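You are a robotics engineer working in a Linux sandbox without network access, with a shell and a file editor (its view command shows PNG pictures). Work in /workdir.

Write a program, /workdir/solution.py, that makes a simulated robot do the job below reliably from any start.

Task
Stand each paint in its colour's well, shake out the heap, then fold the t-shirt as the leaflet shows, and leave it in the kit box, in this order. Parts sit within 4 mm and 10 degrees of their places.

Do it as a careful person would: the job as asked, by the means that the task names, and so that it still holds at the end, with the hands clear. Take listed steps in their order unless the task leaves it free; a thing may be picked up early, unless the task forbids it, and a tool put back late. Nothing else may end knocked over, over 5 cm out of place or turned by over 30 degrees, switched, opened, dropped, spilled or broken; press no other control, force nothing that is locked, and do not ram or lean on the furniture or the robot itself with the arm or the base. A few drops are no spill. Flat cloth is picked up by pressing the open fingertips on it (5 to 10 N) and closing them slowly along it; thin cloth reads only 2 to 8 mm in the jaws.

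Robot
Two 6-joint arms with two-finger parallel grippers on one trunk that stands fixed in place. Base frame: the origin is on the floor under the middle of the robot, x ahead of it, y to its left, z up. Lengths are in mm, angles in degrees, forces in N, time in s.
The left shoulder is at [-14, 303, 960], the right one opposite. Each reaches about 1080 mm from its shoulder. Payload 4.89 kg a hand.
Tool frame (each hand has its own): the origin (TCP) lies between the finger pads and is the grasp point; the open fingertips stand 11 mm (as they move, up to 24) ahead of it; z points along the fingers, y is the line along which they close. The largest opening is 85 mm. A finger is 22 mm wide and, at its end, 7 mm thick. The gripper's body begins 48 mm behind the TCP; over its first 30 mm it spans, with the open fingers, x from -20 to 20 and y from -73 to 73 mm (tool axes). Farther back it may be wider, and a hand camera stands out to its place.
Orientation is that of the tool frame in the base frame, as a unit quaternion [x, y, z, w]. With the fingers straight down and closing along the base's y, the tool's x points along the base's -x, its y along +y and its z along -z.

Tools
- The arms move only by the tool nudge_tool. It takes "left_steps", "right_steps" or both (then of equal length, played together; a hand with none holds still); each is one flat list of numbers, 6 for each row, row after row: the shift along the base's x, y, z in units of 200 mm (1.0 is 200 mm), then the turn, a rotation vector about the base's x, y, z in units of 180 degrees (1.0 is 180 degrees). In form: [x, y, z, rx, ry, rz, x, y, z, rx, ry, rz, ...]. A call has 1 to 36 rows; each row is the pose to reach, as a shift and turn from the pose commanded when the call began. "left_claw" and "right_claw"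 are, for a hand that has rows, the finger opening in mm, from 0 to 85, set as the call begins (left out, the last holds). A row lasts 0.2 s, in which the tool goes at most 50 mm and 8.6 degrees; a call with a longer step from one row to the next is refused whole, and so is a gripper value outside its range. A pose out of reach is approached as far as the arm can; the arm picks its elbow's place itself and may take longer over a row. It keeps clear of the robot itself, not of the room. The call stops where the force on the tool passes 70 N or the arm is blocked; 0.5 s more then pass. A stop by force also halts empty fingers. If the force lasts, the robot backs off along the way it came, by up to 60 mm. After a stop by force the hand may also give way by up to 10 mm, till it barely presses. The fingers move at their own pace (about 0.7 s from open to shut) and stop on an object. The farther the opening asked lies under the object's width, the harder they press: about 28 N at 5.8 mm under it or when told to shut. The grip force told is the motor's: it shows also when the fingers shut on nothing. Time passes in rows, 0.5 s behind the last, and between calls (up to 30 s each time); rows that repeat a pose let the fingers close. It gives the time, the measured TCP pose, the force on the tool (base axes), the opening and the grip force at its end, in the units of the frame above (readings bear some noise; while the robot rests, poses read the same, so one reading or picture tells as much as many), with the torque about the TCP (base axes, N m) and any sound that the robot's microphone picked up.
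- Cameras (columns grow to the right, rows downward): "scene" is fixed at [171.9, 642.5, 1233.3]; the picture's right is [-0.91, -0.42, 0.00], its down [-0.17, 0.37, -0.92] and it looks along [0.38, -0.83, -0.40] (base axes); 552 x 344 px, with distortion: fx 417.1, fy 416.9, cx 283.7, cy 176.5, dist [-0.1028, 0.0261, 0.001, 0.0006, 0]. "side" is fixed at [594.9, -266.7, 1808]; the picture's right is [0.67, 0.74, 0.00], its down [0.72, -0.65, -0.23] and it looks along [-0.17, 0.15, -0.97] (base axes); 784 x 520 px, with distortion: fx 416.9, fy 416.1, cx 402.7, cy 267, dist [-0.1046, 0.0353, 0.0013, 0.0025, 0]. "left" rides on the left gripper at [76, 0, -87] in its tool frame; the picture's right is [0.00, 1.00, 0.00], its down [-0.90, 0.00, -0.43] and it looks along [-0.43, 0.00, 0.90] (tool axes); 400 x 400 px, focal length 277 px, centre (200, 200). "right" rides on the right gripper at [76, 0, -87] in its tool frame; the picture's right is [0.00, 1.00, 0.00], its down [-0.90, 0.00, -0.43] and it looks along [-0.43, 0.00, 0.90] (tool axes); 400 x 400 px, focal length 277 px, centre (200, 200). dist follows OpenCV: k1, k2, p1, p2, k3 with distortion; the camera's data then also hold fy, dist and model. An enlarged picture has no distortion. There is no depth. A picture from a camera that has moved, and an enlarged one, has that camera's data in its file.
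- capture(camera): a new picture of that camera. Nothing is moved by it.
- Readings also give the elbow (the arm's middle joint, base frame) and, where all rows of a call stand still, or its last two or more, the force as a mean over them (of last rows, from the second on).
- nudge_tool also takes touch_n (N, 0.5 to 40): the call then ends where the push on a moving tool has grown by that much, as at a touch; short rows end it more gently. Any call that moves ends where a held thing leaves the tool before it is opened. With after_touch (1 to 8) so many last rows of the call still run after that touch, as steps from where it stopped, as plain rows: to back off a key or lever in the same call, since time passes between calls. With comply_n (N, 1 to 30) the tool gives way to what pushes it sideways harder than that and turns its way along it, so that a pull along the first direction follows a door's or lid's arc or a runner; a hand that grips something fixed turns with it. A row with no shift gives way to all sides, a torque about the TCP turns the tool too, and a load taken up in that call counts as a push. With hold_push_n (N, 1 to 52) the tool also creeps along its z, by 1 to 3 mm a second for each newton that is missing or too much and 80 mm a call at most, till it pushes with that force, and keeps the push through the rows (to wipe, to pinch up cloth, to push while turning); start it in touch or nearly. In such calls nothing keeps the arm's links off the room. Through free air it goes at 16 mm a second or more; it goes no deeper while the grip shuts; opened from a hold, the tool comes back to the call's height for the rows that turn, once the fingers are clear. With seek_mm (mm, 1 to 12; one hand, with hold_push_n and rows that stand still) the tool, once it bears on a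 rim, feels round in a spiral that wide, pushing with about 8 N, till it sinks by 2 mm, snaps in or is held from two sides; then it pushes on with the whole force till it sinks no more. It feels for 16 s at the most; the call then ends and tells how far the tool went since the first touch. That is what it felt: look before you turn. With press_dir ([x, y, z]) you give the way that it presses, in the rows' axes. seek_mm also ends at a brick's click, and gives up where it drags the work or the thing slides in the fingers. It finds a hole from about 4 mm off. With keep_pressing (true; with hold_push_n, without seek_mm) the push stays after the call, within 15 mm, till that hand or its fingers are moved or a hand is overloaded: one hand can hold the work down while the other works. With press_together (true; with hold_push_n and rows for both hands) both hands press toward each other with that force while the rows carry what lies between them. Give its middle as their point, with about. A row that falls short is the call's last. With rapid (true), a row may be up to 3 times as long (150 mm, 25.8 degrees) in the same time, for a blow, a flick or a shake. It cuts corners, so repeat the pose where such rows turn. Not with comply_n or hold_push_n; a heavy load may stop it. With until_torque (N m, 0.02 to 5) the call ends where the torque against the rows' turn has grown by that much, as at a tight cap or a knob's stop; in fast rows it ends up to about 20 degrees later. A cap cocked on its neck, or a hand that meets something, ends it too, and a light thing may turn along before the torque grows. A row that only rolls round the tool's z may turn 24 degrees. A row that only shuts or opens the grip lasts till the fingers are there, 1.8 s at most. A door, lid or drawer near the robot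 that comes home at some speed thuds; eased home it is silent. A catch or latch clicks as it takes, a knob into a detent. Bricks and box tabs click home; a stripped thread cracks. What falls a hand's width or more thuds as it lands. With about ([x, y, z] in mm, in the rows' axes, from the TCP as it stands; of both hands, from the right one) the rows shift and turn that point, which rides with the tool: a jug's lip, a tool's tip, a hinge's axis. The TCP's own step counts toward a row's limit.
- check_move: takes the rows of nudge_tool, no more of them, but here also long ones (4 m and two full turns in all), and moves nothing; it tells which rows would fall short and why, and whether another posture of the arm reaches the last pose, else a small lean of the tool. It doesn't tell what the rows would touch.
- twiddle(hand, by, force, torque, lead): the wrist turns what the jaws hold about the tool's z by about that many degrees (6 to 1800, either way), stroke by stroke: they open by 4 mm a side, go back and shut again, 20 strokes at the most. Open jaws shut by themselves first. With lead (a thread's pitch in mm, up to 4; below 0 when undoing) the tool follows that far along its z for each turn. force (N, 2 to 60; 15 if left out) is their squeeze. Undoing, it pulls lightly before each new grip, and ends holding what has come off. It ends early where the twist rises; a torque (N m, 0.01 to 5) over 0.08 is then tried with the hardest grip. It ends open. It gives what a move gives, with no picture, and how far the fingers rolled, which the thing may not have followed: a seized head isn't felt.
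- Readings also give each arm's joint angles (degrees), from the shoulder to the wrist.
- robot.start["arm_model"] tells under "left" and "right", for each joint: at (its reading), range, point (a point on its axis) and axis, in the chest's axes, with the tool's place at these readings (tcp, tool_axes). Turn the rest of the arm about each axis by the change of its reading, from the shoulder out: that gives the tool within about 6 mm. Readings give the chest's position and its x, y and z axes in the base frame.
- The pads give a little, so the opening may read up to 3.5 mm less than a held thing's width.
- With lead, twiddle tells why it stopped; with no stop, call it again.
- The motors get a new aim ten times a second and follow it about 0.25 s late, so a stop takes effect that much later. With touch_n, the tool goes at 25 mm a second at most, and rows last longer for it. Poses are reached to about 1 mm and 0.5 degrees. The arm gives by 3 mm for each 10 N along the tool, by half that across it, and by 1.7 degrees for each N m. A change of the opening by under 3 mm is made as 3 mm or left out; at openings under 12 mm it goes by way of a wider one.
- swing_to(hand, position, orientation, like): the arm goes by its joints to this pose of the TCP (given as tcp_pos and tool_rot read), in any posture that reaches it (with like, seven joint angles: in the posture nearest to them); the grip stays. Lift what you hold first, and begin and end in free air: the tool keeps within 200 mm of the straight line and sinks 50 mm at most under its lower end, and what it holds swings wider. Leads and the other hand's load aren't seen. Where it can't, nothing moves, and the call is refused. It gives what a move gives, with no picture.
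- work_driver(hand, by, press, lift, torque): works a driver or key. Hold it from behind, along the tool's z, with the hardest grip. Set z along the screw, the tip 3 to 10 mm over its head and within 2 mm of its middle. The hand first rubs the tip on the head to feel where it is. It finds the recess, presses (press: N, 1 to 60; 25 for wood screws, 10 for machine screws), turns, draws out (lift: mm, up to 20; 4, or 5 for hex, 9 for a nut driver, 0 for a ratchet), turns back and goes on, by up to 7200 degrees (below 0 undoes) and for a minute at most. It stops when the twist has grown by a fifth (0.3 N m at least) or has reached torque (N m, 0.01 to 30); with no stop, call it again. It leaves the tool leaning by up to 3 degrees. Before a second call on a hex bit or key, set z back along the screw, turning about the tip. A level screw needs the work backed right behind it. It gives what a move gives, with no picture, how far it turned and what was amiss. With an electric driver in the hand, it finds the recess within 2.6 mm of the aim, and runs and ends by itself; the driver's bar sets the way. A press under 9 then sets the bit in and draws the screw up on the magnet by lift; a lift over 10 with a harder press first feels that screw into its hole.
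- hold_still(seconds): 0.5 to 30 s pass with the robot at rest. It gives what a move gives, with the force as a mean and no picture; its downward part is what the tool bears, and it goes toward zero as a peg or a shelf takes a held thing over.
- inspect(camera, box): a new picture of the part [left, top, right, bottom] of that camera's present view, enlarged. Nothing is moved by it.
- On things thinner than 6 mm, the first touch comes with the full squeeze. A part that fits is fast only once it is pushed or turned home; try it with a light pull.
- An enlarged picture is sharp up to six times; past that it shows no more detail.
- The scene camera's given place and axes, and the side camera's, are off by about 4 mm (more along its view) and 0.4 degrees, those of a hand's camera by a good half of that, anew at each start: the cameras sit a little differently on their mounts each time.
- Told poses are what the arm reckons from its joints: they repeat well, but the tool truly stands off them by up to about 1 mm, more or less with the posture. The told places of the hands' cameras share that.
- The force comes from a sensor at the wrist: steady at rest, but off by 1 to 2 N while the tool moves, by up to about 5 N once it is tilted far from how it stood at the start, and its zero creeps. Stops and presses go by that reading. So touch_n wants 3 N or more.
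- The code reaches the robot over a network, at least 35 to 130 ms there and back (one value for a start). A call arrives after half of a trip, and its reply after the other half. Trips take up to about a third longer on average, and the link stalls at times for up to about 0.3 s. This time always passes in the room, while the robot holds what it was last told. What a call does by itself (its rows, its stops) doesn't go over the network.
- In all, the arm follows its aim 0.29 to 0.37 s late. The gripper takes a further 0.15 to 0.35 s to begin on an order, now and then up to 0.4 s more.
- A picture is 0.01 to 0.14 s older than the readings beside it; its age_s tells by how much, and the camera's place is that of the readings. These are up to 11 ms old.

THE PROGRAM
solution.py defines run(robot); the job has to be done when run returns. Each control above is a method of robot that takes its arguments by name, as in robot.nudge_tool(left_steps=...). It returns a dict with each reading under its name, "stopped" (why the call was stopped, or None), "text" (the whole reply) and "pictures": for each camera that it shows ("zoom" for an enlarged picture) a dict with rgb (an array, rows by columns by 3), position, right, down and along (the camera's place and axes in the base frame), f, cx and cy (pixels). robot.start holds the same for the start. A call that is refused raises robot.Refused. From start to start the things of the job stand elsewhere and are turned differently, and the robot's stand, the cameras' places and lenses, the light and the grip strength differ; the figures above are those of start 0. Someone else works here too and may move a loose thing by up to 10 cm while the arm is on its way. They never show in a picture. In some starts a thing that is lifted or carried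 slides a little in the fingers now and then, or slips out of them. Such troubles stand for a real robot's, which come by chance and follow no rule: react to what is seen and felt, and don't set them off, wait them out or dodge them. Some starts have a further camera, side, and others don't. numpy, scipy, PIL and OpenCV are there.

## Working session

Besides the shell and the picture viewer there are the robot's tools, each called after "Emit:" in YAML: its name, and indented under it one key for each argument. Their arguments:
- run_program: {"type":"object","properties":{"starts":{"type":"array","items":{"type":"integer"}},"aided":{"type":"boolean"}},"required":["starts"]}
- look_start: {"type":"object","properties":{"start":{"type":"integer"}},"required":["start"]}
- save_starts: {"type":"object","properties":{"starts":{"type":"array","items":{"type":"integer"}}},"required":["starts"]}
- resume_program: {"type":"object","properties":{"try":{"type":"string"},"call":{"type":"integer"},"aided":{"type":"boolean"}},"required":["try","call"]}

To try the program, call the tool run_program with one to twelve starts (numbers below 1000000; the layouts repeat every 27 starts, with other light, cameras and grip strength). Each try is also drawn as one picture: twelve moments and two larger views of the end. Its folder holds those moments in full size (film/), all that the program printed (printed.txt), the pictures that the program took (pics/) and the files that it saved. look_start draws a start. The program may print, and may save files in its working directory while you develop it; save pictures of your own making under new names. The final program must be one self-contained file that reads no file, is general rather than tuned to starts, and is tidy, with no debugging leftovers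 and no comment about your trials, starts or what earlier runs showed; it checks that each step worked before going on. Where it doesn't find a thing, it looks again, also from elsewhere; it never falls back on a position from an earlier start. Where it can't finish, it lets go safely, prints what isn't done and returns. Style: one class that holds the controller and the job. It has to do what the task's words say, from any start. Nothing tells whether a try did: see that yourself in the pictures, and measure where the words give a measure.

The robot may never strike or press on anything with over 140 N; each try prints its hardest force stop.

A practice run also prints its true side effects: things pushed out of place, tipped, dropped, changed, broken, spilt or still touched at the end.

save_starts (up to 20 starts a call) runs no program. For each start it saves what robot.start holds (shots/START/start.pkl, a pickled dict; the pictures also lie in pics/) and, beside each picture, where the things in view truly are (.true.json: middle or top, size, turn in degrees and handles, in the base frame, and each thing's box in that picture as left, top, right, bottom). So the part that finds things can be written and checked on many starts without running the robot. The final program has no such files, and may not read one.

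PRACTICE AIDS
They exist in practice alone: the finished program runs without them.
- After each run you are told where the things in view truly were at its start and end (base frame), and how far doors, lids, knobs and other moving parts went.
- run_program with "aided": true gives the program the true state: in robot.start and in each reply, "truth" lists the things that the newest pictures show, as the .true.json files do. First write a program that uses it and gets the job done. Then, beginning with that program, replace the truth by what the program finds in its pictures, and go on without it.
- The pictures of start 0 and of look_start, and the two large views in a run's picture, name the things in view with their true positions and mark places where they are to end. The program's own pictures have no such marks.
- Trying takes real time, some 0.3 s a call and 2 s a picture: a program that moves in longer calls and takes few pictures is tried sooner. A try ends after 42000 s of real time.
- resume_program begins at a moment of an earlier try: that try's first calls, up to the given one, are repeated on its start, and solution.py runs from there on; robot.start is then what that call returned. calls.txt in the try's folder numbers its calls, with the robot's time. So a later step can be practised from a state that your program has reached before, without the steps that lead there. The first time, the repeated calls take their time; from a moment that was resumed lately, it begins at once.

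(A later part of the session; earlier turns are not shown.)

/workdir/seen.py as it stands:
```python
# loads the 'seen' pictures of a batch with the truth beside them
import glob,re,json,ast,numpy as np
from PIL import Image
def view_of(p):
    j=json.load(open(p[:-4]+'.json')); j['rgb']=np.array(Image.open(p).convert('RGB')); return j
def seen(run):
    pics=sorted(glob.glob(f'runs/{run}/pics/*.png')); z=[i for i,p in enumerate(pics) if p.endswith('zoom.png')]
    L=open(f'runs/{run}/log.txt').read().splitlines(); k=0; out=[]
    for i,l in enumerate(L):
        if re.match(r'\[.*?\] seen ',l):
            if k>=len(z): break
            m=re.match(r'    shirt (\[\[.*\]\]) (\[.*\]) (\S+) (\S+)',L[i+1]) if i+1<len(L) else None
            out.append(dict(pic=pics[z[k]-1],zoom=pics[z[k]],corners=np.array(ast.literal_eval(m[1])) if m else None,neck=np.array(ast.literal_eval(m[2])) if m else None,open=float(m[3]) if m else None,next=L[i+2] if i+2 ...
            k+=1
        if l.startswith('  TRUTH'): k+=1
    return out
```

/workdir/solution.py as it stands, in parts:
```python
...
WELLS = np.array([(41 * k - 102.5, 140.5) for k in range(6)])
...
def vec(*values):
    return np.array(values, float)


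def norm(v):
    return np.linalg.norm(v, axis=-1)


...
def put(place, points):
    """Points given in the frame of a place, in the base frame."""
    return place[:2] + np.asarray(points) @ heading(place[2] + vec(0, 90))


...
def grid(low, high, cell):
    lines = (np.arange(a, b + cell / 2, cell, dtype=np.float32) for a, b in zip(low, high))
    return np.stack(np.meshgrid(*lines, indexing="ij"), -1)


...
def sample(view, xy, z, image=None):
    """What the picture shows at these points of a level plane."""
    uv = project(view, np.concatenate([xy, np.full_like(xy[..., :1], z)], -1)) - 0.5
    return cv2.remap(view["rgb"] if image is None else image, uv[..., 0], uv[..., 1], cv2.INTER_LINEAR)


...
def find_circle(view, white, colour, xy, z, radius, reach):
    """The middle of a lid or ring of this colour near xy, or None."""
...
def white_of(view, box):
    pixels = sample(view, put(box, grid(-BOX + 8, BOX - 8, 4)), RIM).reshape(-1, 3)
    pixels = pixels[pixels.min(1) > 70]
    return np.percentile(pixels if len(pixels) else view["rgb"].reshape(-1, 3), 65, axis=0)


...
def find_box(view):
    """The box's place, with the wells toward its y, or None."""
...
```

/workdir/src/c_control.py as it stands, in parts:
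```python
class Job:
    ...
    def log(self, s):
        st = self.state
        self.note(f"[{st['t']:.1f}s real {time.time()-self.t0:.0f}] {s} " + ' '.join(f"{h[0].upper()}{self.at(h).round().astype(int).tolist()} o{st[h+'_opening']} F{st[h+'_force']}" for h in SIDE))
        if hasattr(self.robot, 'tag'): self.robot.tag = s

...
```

View /workdir/view/m.png

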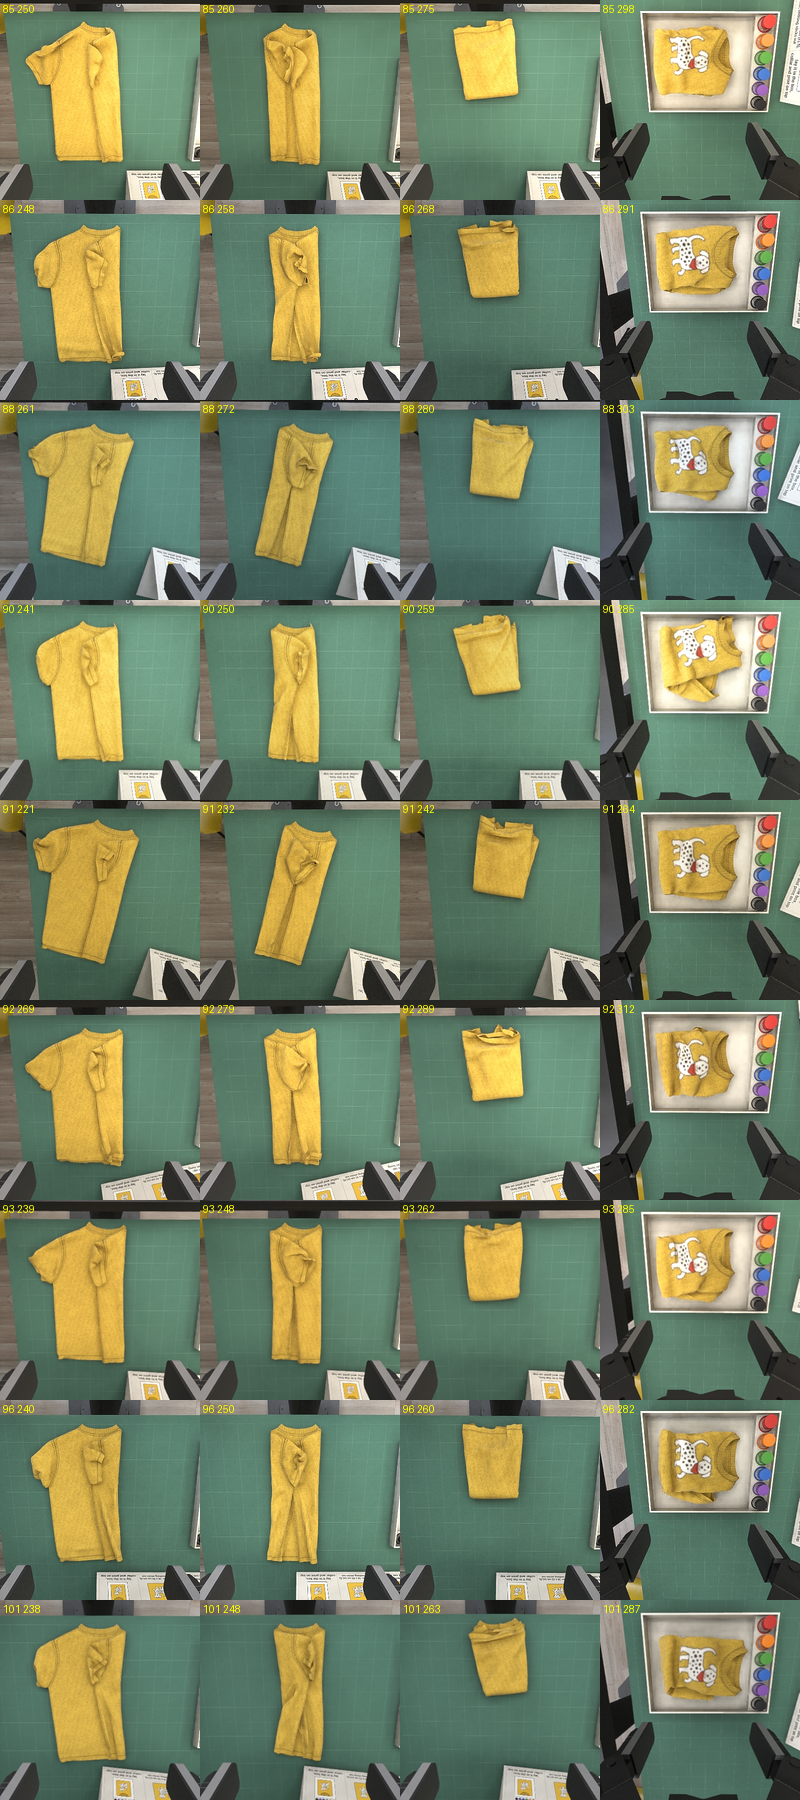

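```bash
cd /workdir; cat > t6.py <<'E'
import solution as S, numpy as np, cv2, glob
from seen import view_of
from PIL import Image
v=view_of('runs/014_start110/pics/110_left.png'); Image.fromarray(v['rgb']).resize((800,800),Image.LANCZOS).save('view/m.png')
box=S.find_box(v); print(S.white_of(v,box))
# black lid brightness in all box looks with paints done
for d in sorted(glob.glob('runs/01[34]_*')):
    out=[]
    for p in sorted(glob.glob(d+'/pics/*_left.png')+glob.glob(d+'/pics/*_right.png'))[16:32]:
        v=view_of(p)
        if abs(v['position'][2]-1150)>5: continue
        box=S.find_box(v)
        if box is None: continue
        w=S.white_of(v,box); g=S.grid((-11,-11),(11,11),1); lid=S.norm(g)<10.5
        a=S.sample(v,S.put(box,S.WELLS[5]+g),S.LID); x=np.percentile((a[lid]/w).max(1),(4,50,96))
        out.append('%.2f/%.2f'%(x[1],x[2]-x[0]))
    print(d[5:],out)
E
python t6.py
```

```text
[175. 166. 154.]
013_start101 ['0.49/0.60', '0.48/0.61', '0.23/0.05', '0.19/0.02', '0.26/0.04']
013_start103 ['0.31/0.52', '0.31/0.52', '0.32/0.04', '0.32/0.05', '0.24/0.04']
013_start81 ['0.21/0.63', '0.21/0.64', '0.20/0.60', '0.20/0.58', '0.21/0.59']
013_start82 ['0.24/0.52', '0.24/0.51', '0.27/0.06', '0.27/0.06', '0.24/0.04']
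013_start85 ['0.36/0.55', '0.37/0.56', '0.36/0.53', '0.18/0.02', '0.18/0.02', '0.26/0.03']
013_start86 ['0.41/0.59', '0.41/0.62', '0.41/0.60', '0.23/0.05', '0.23/0.06', '0.26/0.05']
013_start88 ['0.36/0.62', '0.37/0.63', '0.29/0.06', '0.24/0.06', '0.27/0.05']
013_start90 ['0.25/0.60', '0.25/0.61', '0.41/0.06', '0.41/0.07', '0.27/0.05']
013_start91 ['0.33/0.58', '0.33/0.58', '0.26/0.06', '0.26/0.06', '0.25/0.05']
013_start92 ['0.24/0.58', '0.23/0.54', '0.24/0.61', '0.38/0.06', '0.46/0.06', '0.27/0.04']
013_start93 ['0.26/0.63', '0.26/0.57', '0.39/0.05', '0.39/0.05', '0.26/0.04']
013_start96 ['0.21/0.55', '0.19/0.54', '0.36/0.05', '0.36/0.06', '0.27/0.05']
014_start108 ['0.25/0.59', '0.26/0.63', '0.38/0.05', '0.37/0.06', '0.25/0.04']
014_start110 ['0.28/0.69', '0.27/0.70', '0.53/0.04', '0.54/0.04', '0.54/0.04']
014_start111 ['0.34/0.57', '0.35/0.56', '0.26/0.05', '0.25/0.06', '0.27/0.04']
014_start114 ['0.31/0.58', '0.32/0.61', '0.30/0.58', '0.31/0.56', '0.30/0.56']
014_start116 ['0.43/0.68', '0.42/0.64', '0.22/0.03', '0.21/0.03', '0.24/0.04']
014_start121 ['0.34/0.51', '0.34/0.49', '0.16/0.02', '0.15/0.03', '0.24/0.04']
014_start122 ['0.23/0.56', '0.23/0.52', '0.35/0.06', '0.36/0.05', '0.26/0.05']
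014_start124 ['0.27/0.65', '0.27/0.64', '0.48/0.05', '0.48/0.06', '0.23/0.04']
014_start125 ['0.25/0.51', '0.25/0.53', '0.34/0.06', '0.34/0.07', '0.26/0.05']
014_start126 ['0.24/0.61', '0.23/0.63', '0.39/0.08', '0.39/0.09', '0.24/0.05']
014_start129 ['0.22/0.53', '0.22/0.52', '0.32/0.05', '0.32/0.06', '0.24/0.06']
014_start131 ['0.38/0.55', '0.38/0.54', '0.23/0.07', '0.23/0.06', '0.26/0.05']
```

View /workdir/view/m.png

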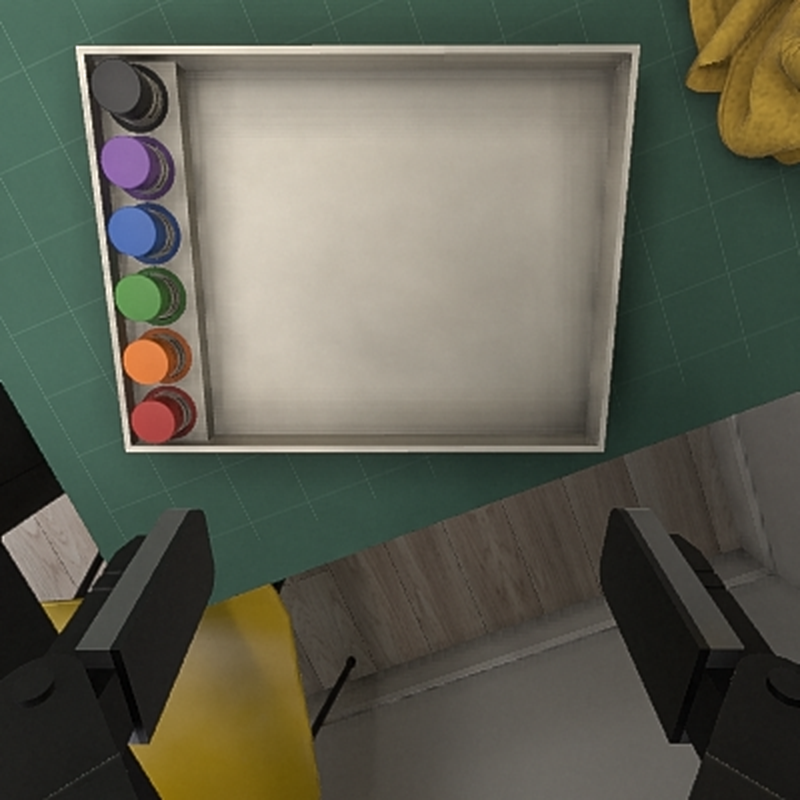

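```bash
cd /workdir; cat > t6.py <<'E'
import solution as S, numpy as np, cv2, glob, json
from seen import view_of
S.find_circle.seen=0
for d in sorted(glob.glob('runs/01[34]_*')):
    out=[]; box=None
    for p in sorted(glob.glob(d+'/pics/*_left.png')+glob.glob(d+'/pics/*_right.png'))[:40]:
        j=json.load(open(p[:-4]+'.json'))
        z=j['position'][2]
        if abs(z-1150)<5 and box is None: box=S.find_box(view_of(p))
        if abs(z-978)>4 or box is None: continue
        v=view_of(p); w=S.white_of(v,box); xy=S.vec(*v['position'][:2])
        a=(S.sample(v,xy+S.grid((-4,-4),(4,4),1),S.LID)/w).mean((0,1))
        if np.ptp(a)/a.max()<0.3:
            S.find_circle(v,w,'black',xy,S.LID,15,30); out.append('%.2f:%.2f'%(a.max(),S.find_circle.seen))
    print(d[5:],out,end='; ')
E
python t6.py
```

```text
013_start101 ['0.19:0.95']; 013_start103 ['0.34:0.77']; 013_start81 []; 013_start82 ['0.32:0.89']; 013_start85 ['0.36:0.86']; 013_start86 ['0.33:0.94']; 013_start88 ['0.41:0.86']; 013_start90 ['0.33:0.85']; 013_start91 ['0.35:0.89']; 013_start92 ['0.24:0.87']; 013_start93 ['0.26:0.90']; 013_start96 ['0.30:0.91']; 014_start108 ['0.25:0.92']; 014_start110 ['0.33:0.90', '0.67:0.11', '0.66:0.11', '0.66:0.12', '0.66:0.10']; 014_start111 ['0.41:0.74']; 014_start114 ['0.36:0.85', '0.39:0.83']; 014_start116 ['0.25:0.96']; 014_start121 ['0.31:0.87']; 014_start122 ['0.37:0.80']; 014_start124 ['0.32:0.87']; 014_start125 ['0.36:0.76']; 014_start126 ['0.31:0.89']; 014_start129 ['0.30:0.88']; 014_start131 ['0.39:0.79']; 
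```

```bash
cd /workdir; for r in 013_start101 014_start121 014_start129; do grep -B4 -A2 "70 N" runs/$r/log.txt | grep -v "    shirt" | sed -e 's/, /,/g' | cut -c1-230; echo; done; grep -il "hardest" -r runs/014_start121 | head; grep -B2 -A6 "3067\]" runs/014_start108/log.txt | cut -c1-200 | head -3
```

```text
  hem None [11.6] print 7408 area 90528
[233.8s real 1648] pressed [6.4 0.1] L[514,112,766,39,0,0] o32.4 F[-0.6,1.5,5.4] R[265,-251,767,76,-5,-19] o32.0 F[0.9,-0.7,-0.6]
[234.6s real 1674] pressed [5.7 3.8] L[514,112,766,39,0,0] o32.4 F[-0.2,1.2,4.7] R[265,-251,766,76,-5,-19] o32.0 F[0.7,-1.0,3.1]
[235.5s real 1701] pressed [4.3 3.9] L[514,112,766,39,0,0] o32.4 F[-0.3,0.8,3.3] R[265,-251,766,76,-5,-19] o32.0 F[0.3,-1.1,3.2]
  stopped: stopped in row 1 (right hand): the force on the tool passed its limit at 70 N (the readings are from after the
[237.6s real 1781] pinched L[514,112,767,39,0,0] o3.6 F[-0.5,-0.4,0.5] R[265,-250,766,76,-5,-19] o3.2 F[0.9,-1.0,-0.1]
  stopped: stopped in row 15 (right hand): the force on the tool changed by as much as was asked; the commanded pose now 

  hem [0. 0. 0.] [inf] print 744 area 47168
[200.7s real 1192] pressed [4.1 0.5] L[508,163,766,57,0,0] o32.0 F[-0.8,-0.3,4.8] R[294,-219,765,77,-2,-8] o31.6 F[-0.8,0.3,0.6]
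[201.7s real 1216] pressed [4.8 1.3] L[508,163,766,57,0,0] o32.0 F[-0.6,0.0,5.5] R[294,-219,765,77,-2,-8] o32.0 F[-1.1,-0.4,1.4]
[202.6s real 1238] pressed [3.9 2.9] L[508,163,766,57,0,0] o32.0 F[-0.6,0.0,4.6] R[294,-219,765,77,-2,-8] o32.0 F[-0.8,-0.8,3.0]
  stopped: stopped in row 2 (right hand): the force on the tool passed its limit at 70 N (the readings are from after the
[204.1s real 1333] pinched L[508,164,768,57,0,0] o4.4 F[0.2,-0.7,2.7] R[294,-219,765,77,-2,-8] o4.1 F[-0.3,-0.6,2.3]
  stopped: stopped in row 17 (right hand): the force on the tool changed by as much as was asked; the commanded pose now 

  hem [174. 229. -38.] [9.0] print 0 area 49512
[207.1s real 1415] pressed [6.1 0.2] L[486,186,766,-101,0,0] o32.9 F[-1.3,0.2,6.1] R[334,-220,764,71,0,0] o31.4 F[-0.2,-0.1,0.2]
[208.1s real 1440] pressed [4.8 3.8] L[486,186,766,-101,0,0] o32.9 F[-0.6,0.5,4.8] R[334,-220,763,71,0,0] o31.4 F[-1.1,-1.3,3.8]
  stopped: stopped in row 1 (right hand): the force on the tool passed its limit at 70 N (the readings are from after the
[209.3s real 1469] pinched L[486,186,767,-101,0,0] o3.3 F[-0.1,-0.5,3.2] R[334,-220,764,71,0,0] o3.7 F[-0.5,0.1,-0.1]
  stopped: stopped in row 18 (left hand): the force on the tool changed by as much as was asked; the commanded pose now l

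[235.4s real 2232] pressed [5.6] L[587, 324, 767, -83, 0, 0] o57.3 F[-0.2, 1.3, 5.6] R[574, 32, 772, 122, 0, 0] o4.8 F[-0.1, 0.1, 0.2]
[242.8s real 2868] pinched L[586, 324, 776, -83, 0, 0] o41.1 F[-2.7, -0.2, 7.0] R[573, 32, 772, 122, 0, 0] o4.8 F[-0.1, 0.1, 0.0]
[249.6s real 3067] MISS the fingers do not get hold of the t-shirt L[587, 324, 777, -83, 0, 0] o56.7 F[-0.2, -0.1, 4.6] R[574, 32, 772, 122, 0, 0] o4.8 F[-0.3, 0.2, 0.0]
```

```bash
cd /workdir; cat > t7.py <<'E'
import re,glob,numpy as np
rows=[]
for d in sorted(glob.glob('runs/01[34]_*')):
    cur=[];stop=False
    for l in open(d+'/log.txt'):
        m=re.match(r'\[([\d.]+)s real (\d+)\] (pressed \[(.*?)\]|pinched) L\[(.*?)\] o(\S+) .*R\[(.*?)\] o(\S+)',l)
        if '70 N' in l: stop=True
        if not m: continue
        if m[4]: cur.append(([float(x) for x in m[4].split()],float(m[1]),int(m[2]))); w=[float(m[6]),float(m[8])]; z=[int(m[5].split(',')[2]),int(m[7].split(',')[2])]
        elif cur:
            hs=[0,1] if len(cur[0][0])==2 else [int(np.argmin(z))]
            for k,h in enumerate(hs):
                if len(cur[0][0])==len(cur[-1][0]): rows.append((cur[0][0][k],cur[-1][0][k],len(cur),round(w[h]),float(m[6+2*h]),int(stop),h,round(float(m[1])-cur[-1][1],1),int(m[2])-cur[-1][2]))
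            cur=[];stop=False
R=np.array(rows); np.set_printoptions(suppress=True,linewidth=200)
print(len(R),'fails',(R[:,4]<1.5).sum()); print(R[R[:,4]<1.5])
print('first<1.3'); A=R[R[:,0]<1.3]; print(len(A)); print(A[np.lexsort((A[:,0],A[:,1]>4.4))][:45])
print('n presses',np.bincount(R[:,2].astype(int)),'close secs',np.percentile(R[:,7],(10,50,90,99)),'real',np.percentile(R[:,8],(10,50,90,99)))
E
python t7.py
```

```text
393 fails 7
[[ 6.8  6.7  2.  36.   0.8  0.   1.   1.6 46. ]
 [ 2.8  5.9  2.  37.   0.   0.   1.   2.  47. ]
 [ 8.6  7.6  2.  40.   0.   0.   0.   1.8 89. ]
 [ 5.1  5.1  1.  41.   0.   0.   0.   1.9 55. ]
 [ 4.5  4.8  2.  37.   0.   0.   1.   2.  67. ]
 [ 8.4  6.8  3.  36.   0.   0.   1.   2.  40. ]
 [ 5.7  5.7  1.  44.   0.   0.   1.   2.2 34. ]]
first<1.3
23
[[ -0.5   3.3   2.   32.    4.9   0.    1.    5.9 214. ]
 [ -0.2   3.5   3.   32.    5.3   0.    0.    6.  100. ]
 [ -0.2   3.7   2.   32.    4.1   0.    1.    2.7  91. ]
 [ -0.2   2.8   2.   32.    4.1   0.    1.    6.5 320. ]
 [ -0.1   3.3   4.   32.    3.5   0.    1.    2.6  79. ]
 [ -0.1   3.1   2.   32.    3.1   0.    1.    3.   80. ]
 [ -0.1   3.4   3.   32.    2.3   0.    1.    6.  187. ]
 [  0.1   3.9   3.   32.    3.2   1.    1.    2.1  80. ]
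 [  0.1   3.1   3.   32.    3.5   0.    1.    5.9 166. ]
 [  0.2   3.4   2.   32.    3.8   0.    1.    6.  351. ]
 [  0.2   3.8   2.   31.    3.7   1.    1.    1.2  29. ]
 [  0.3   4.3   3.   32.    4.5   0.    1.    6.  200. ]
 [  0.4   3.6   3.   32.    3.9   0.    1.    2.7  85. ]
 [  0.5   0.5   4.   32.    1.9   0.    1.    6.9 106. ]
 [  0.5   3.8   3.   32.    3.2   0.    1.    1.7  54. ]
 [  0.5   3.2   3.   32.    2.9   0.    1.    6.  236. ]
 [  0.5   2.9   3.   32.    4.1   1.    1.    1.5  95. ]
 [  0.7   3.9   3.   32.    4.1   0.    0.    6.  128. ]
 [  0.7   2.2   4.   32.    2.7   0.    1.    6.  190. ]
 [  1.    2.6   2.   32.    4.4   0.    1.    6.5 164. ]
 [  1.1   2.8   3.   32.    3.6   0.    1.    5.9 179. ]
 [  0.2   5.5   4.   44.    2.    0.    1.    2.8 109. ]
 [  0.7   5.5   3.   33.    2.8   0.    1.    1.6  34. ]]
n presses [  0  79 169 113  32] close secs [1.7 3.3 6.  7.4] real [ 43. 129. 263. 438.]
```

```bash
cd /workdir; cat > v11.py <<'E'
import sys, solution as S, numpy as np, cv2
from seen import seen, view_of
from PIL import Image
tiles=[]
for spec in sys.argv[1].split(','):
    run,a,b=spec.split(':'); L=seen(run)[int(a):int(b)]
    for k,s in enumerate(L):
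        v=view_of(s['pic']); g=S.grid((130,-420),(830,420),3.5); im=S.sample(v,g,S.TABLE+4)[::-1,::-1].copy()
        px=lambda p:(int((420-p[1])/3.5),int((830-p[0])/3.5))
        if s['corners'] is not None:
            for n,c in zip(('H1','H2','C3','C4'),s['corners']): cv2.putText(im,n,px(c),0,0.4,(255,0,255),1); cv2.circle(im,px(c),2,(255,0,0),-1)
            cv2.circle(im,px(s['neck']),3,(0,0,255),-1)
        cv2.putText(im,f"{run[9:]}#{k+int(a)} {s['open']}",(2,12),0,0.42,(255,255,255),1); tiles.append(im)
n=int(sys.argv[2]); tiles+= [np.zeros_like(tiles[0])]*(-len(tiles)%n)
Image.fromarray(np.vstack([np.hstack(tiles[i:i+n]) for i in range(0,len(tiles),n)])).save('view/m.png')
E
python v11.py 013_start103:1:12,013_start82:1:14,013_start91:9:12,013_start91:16:20,013_start92:11:14,013_start101:10:15 7
```

```text
(no output)
```

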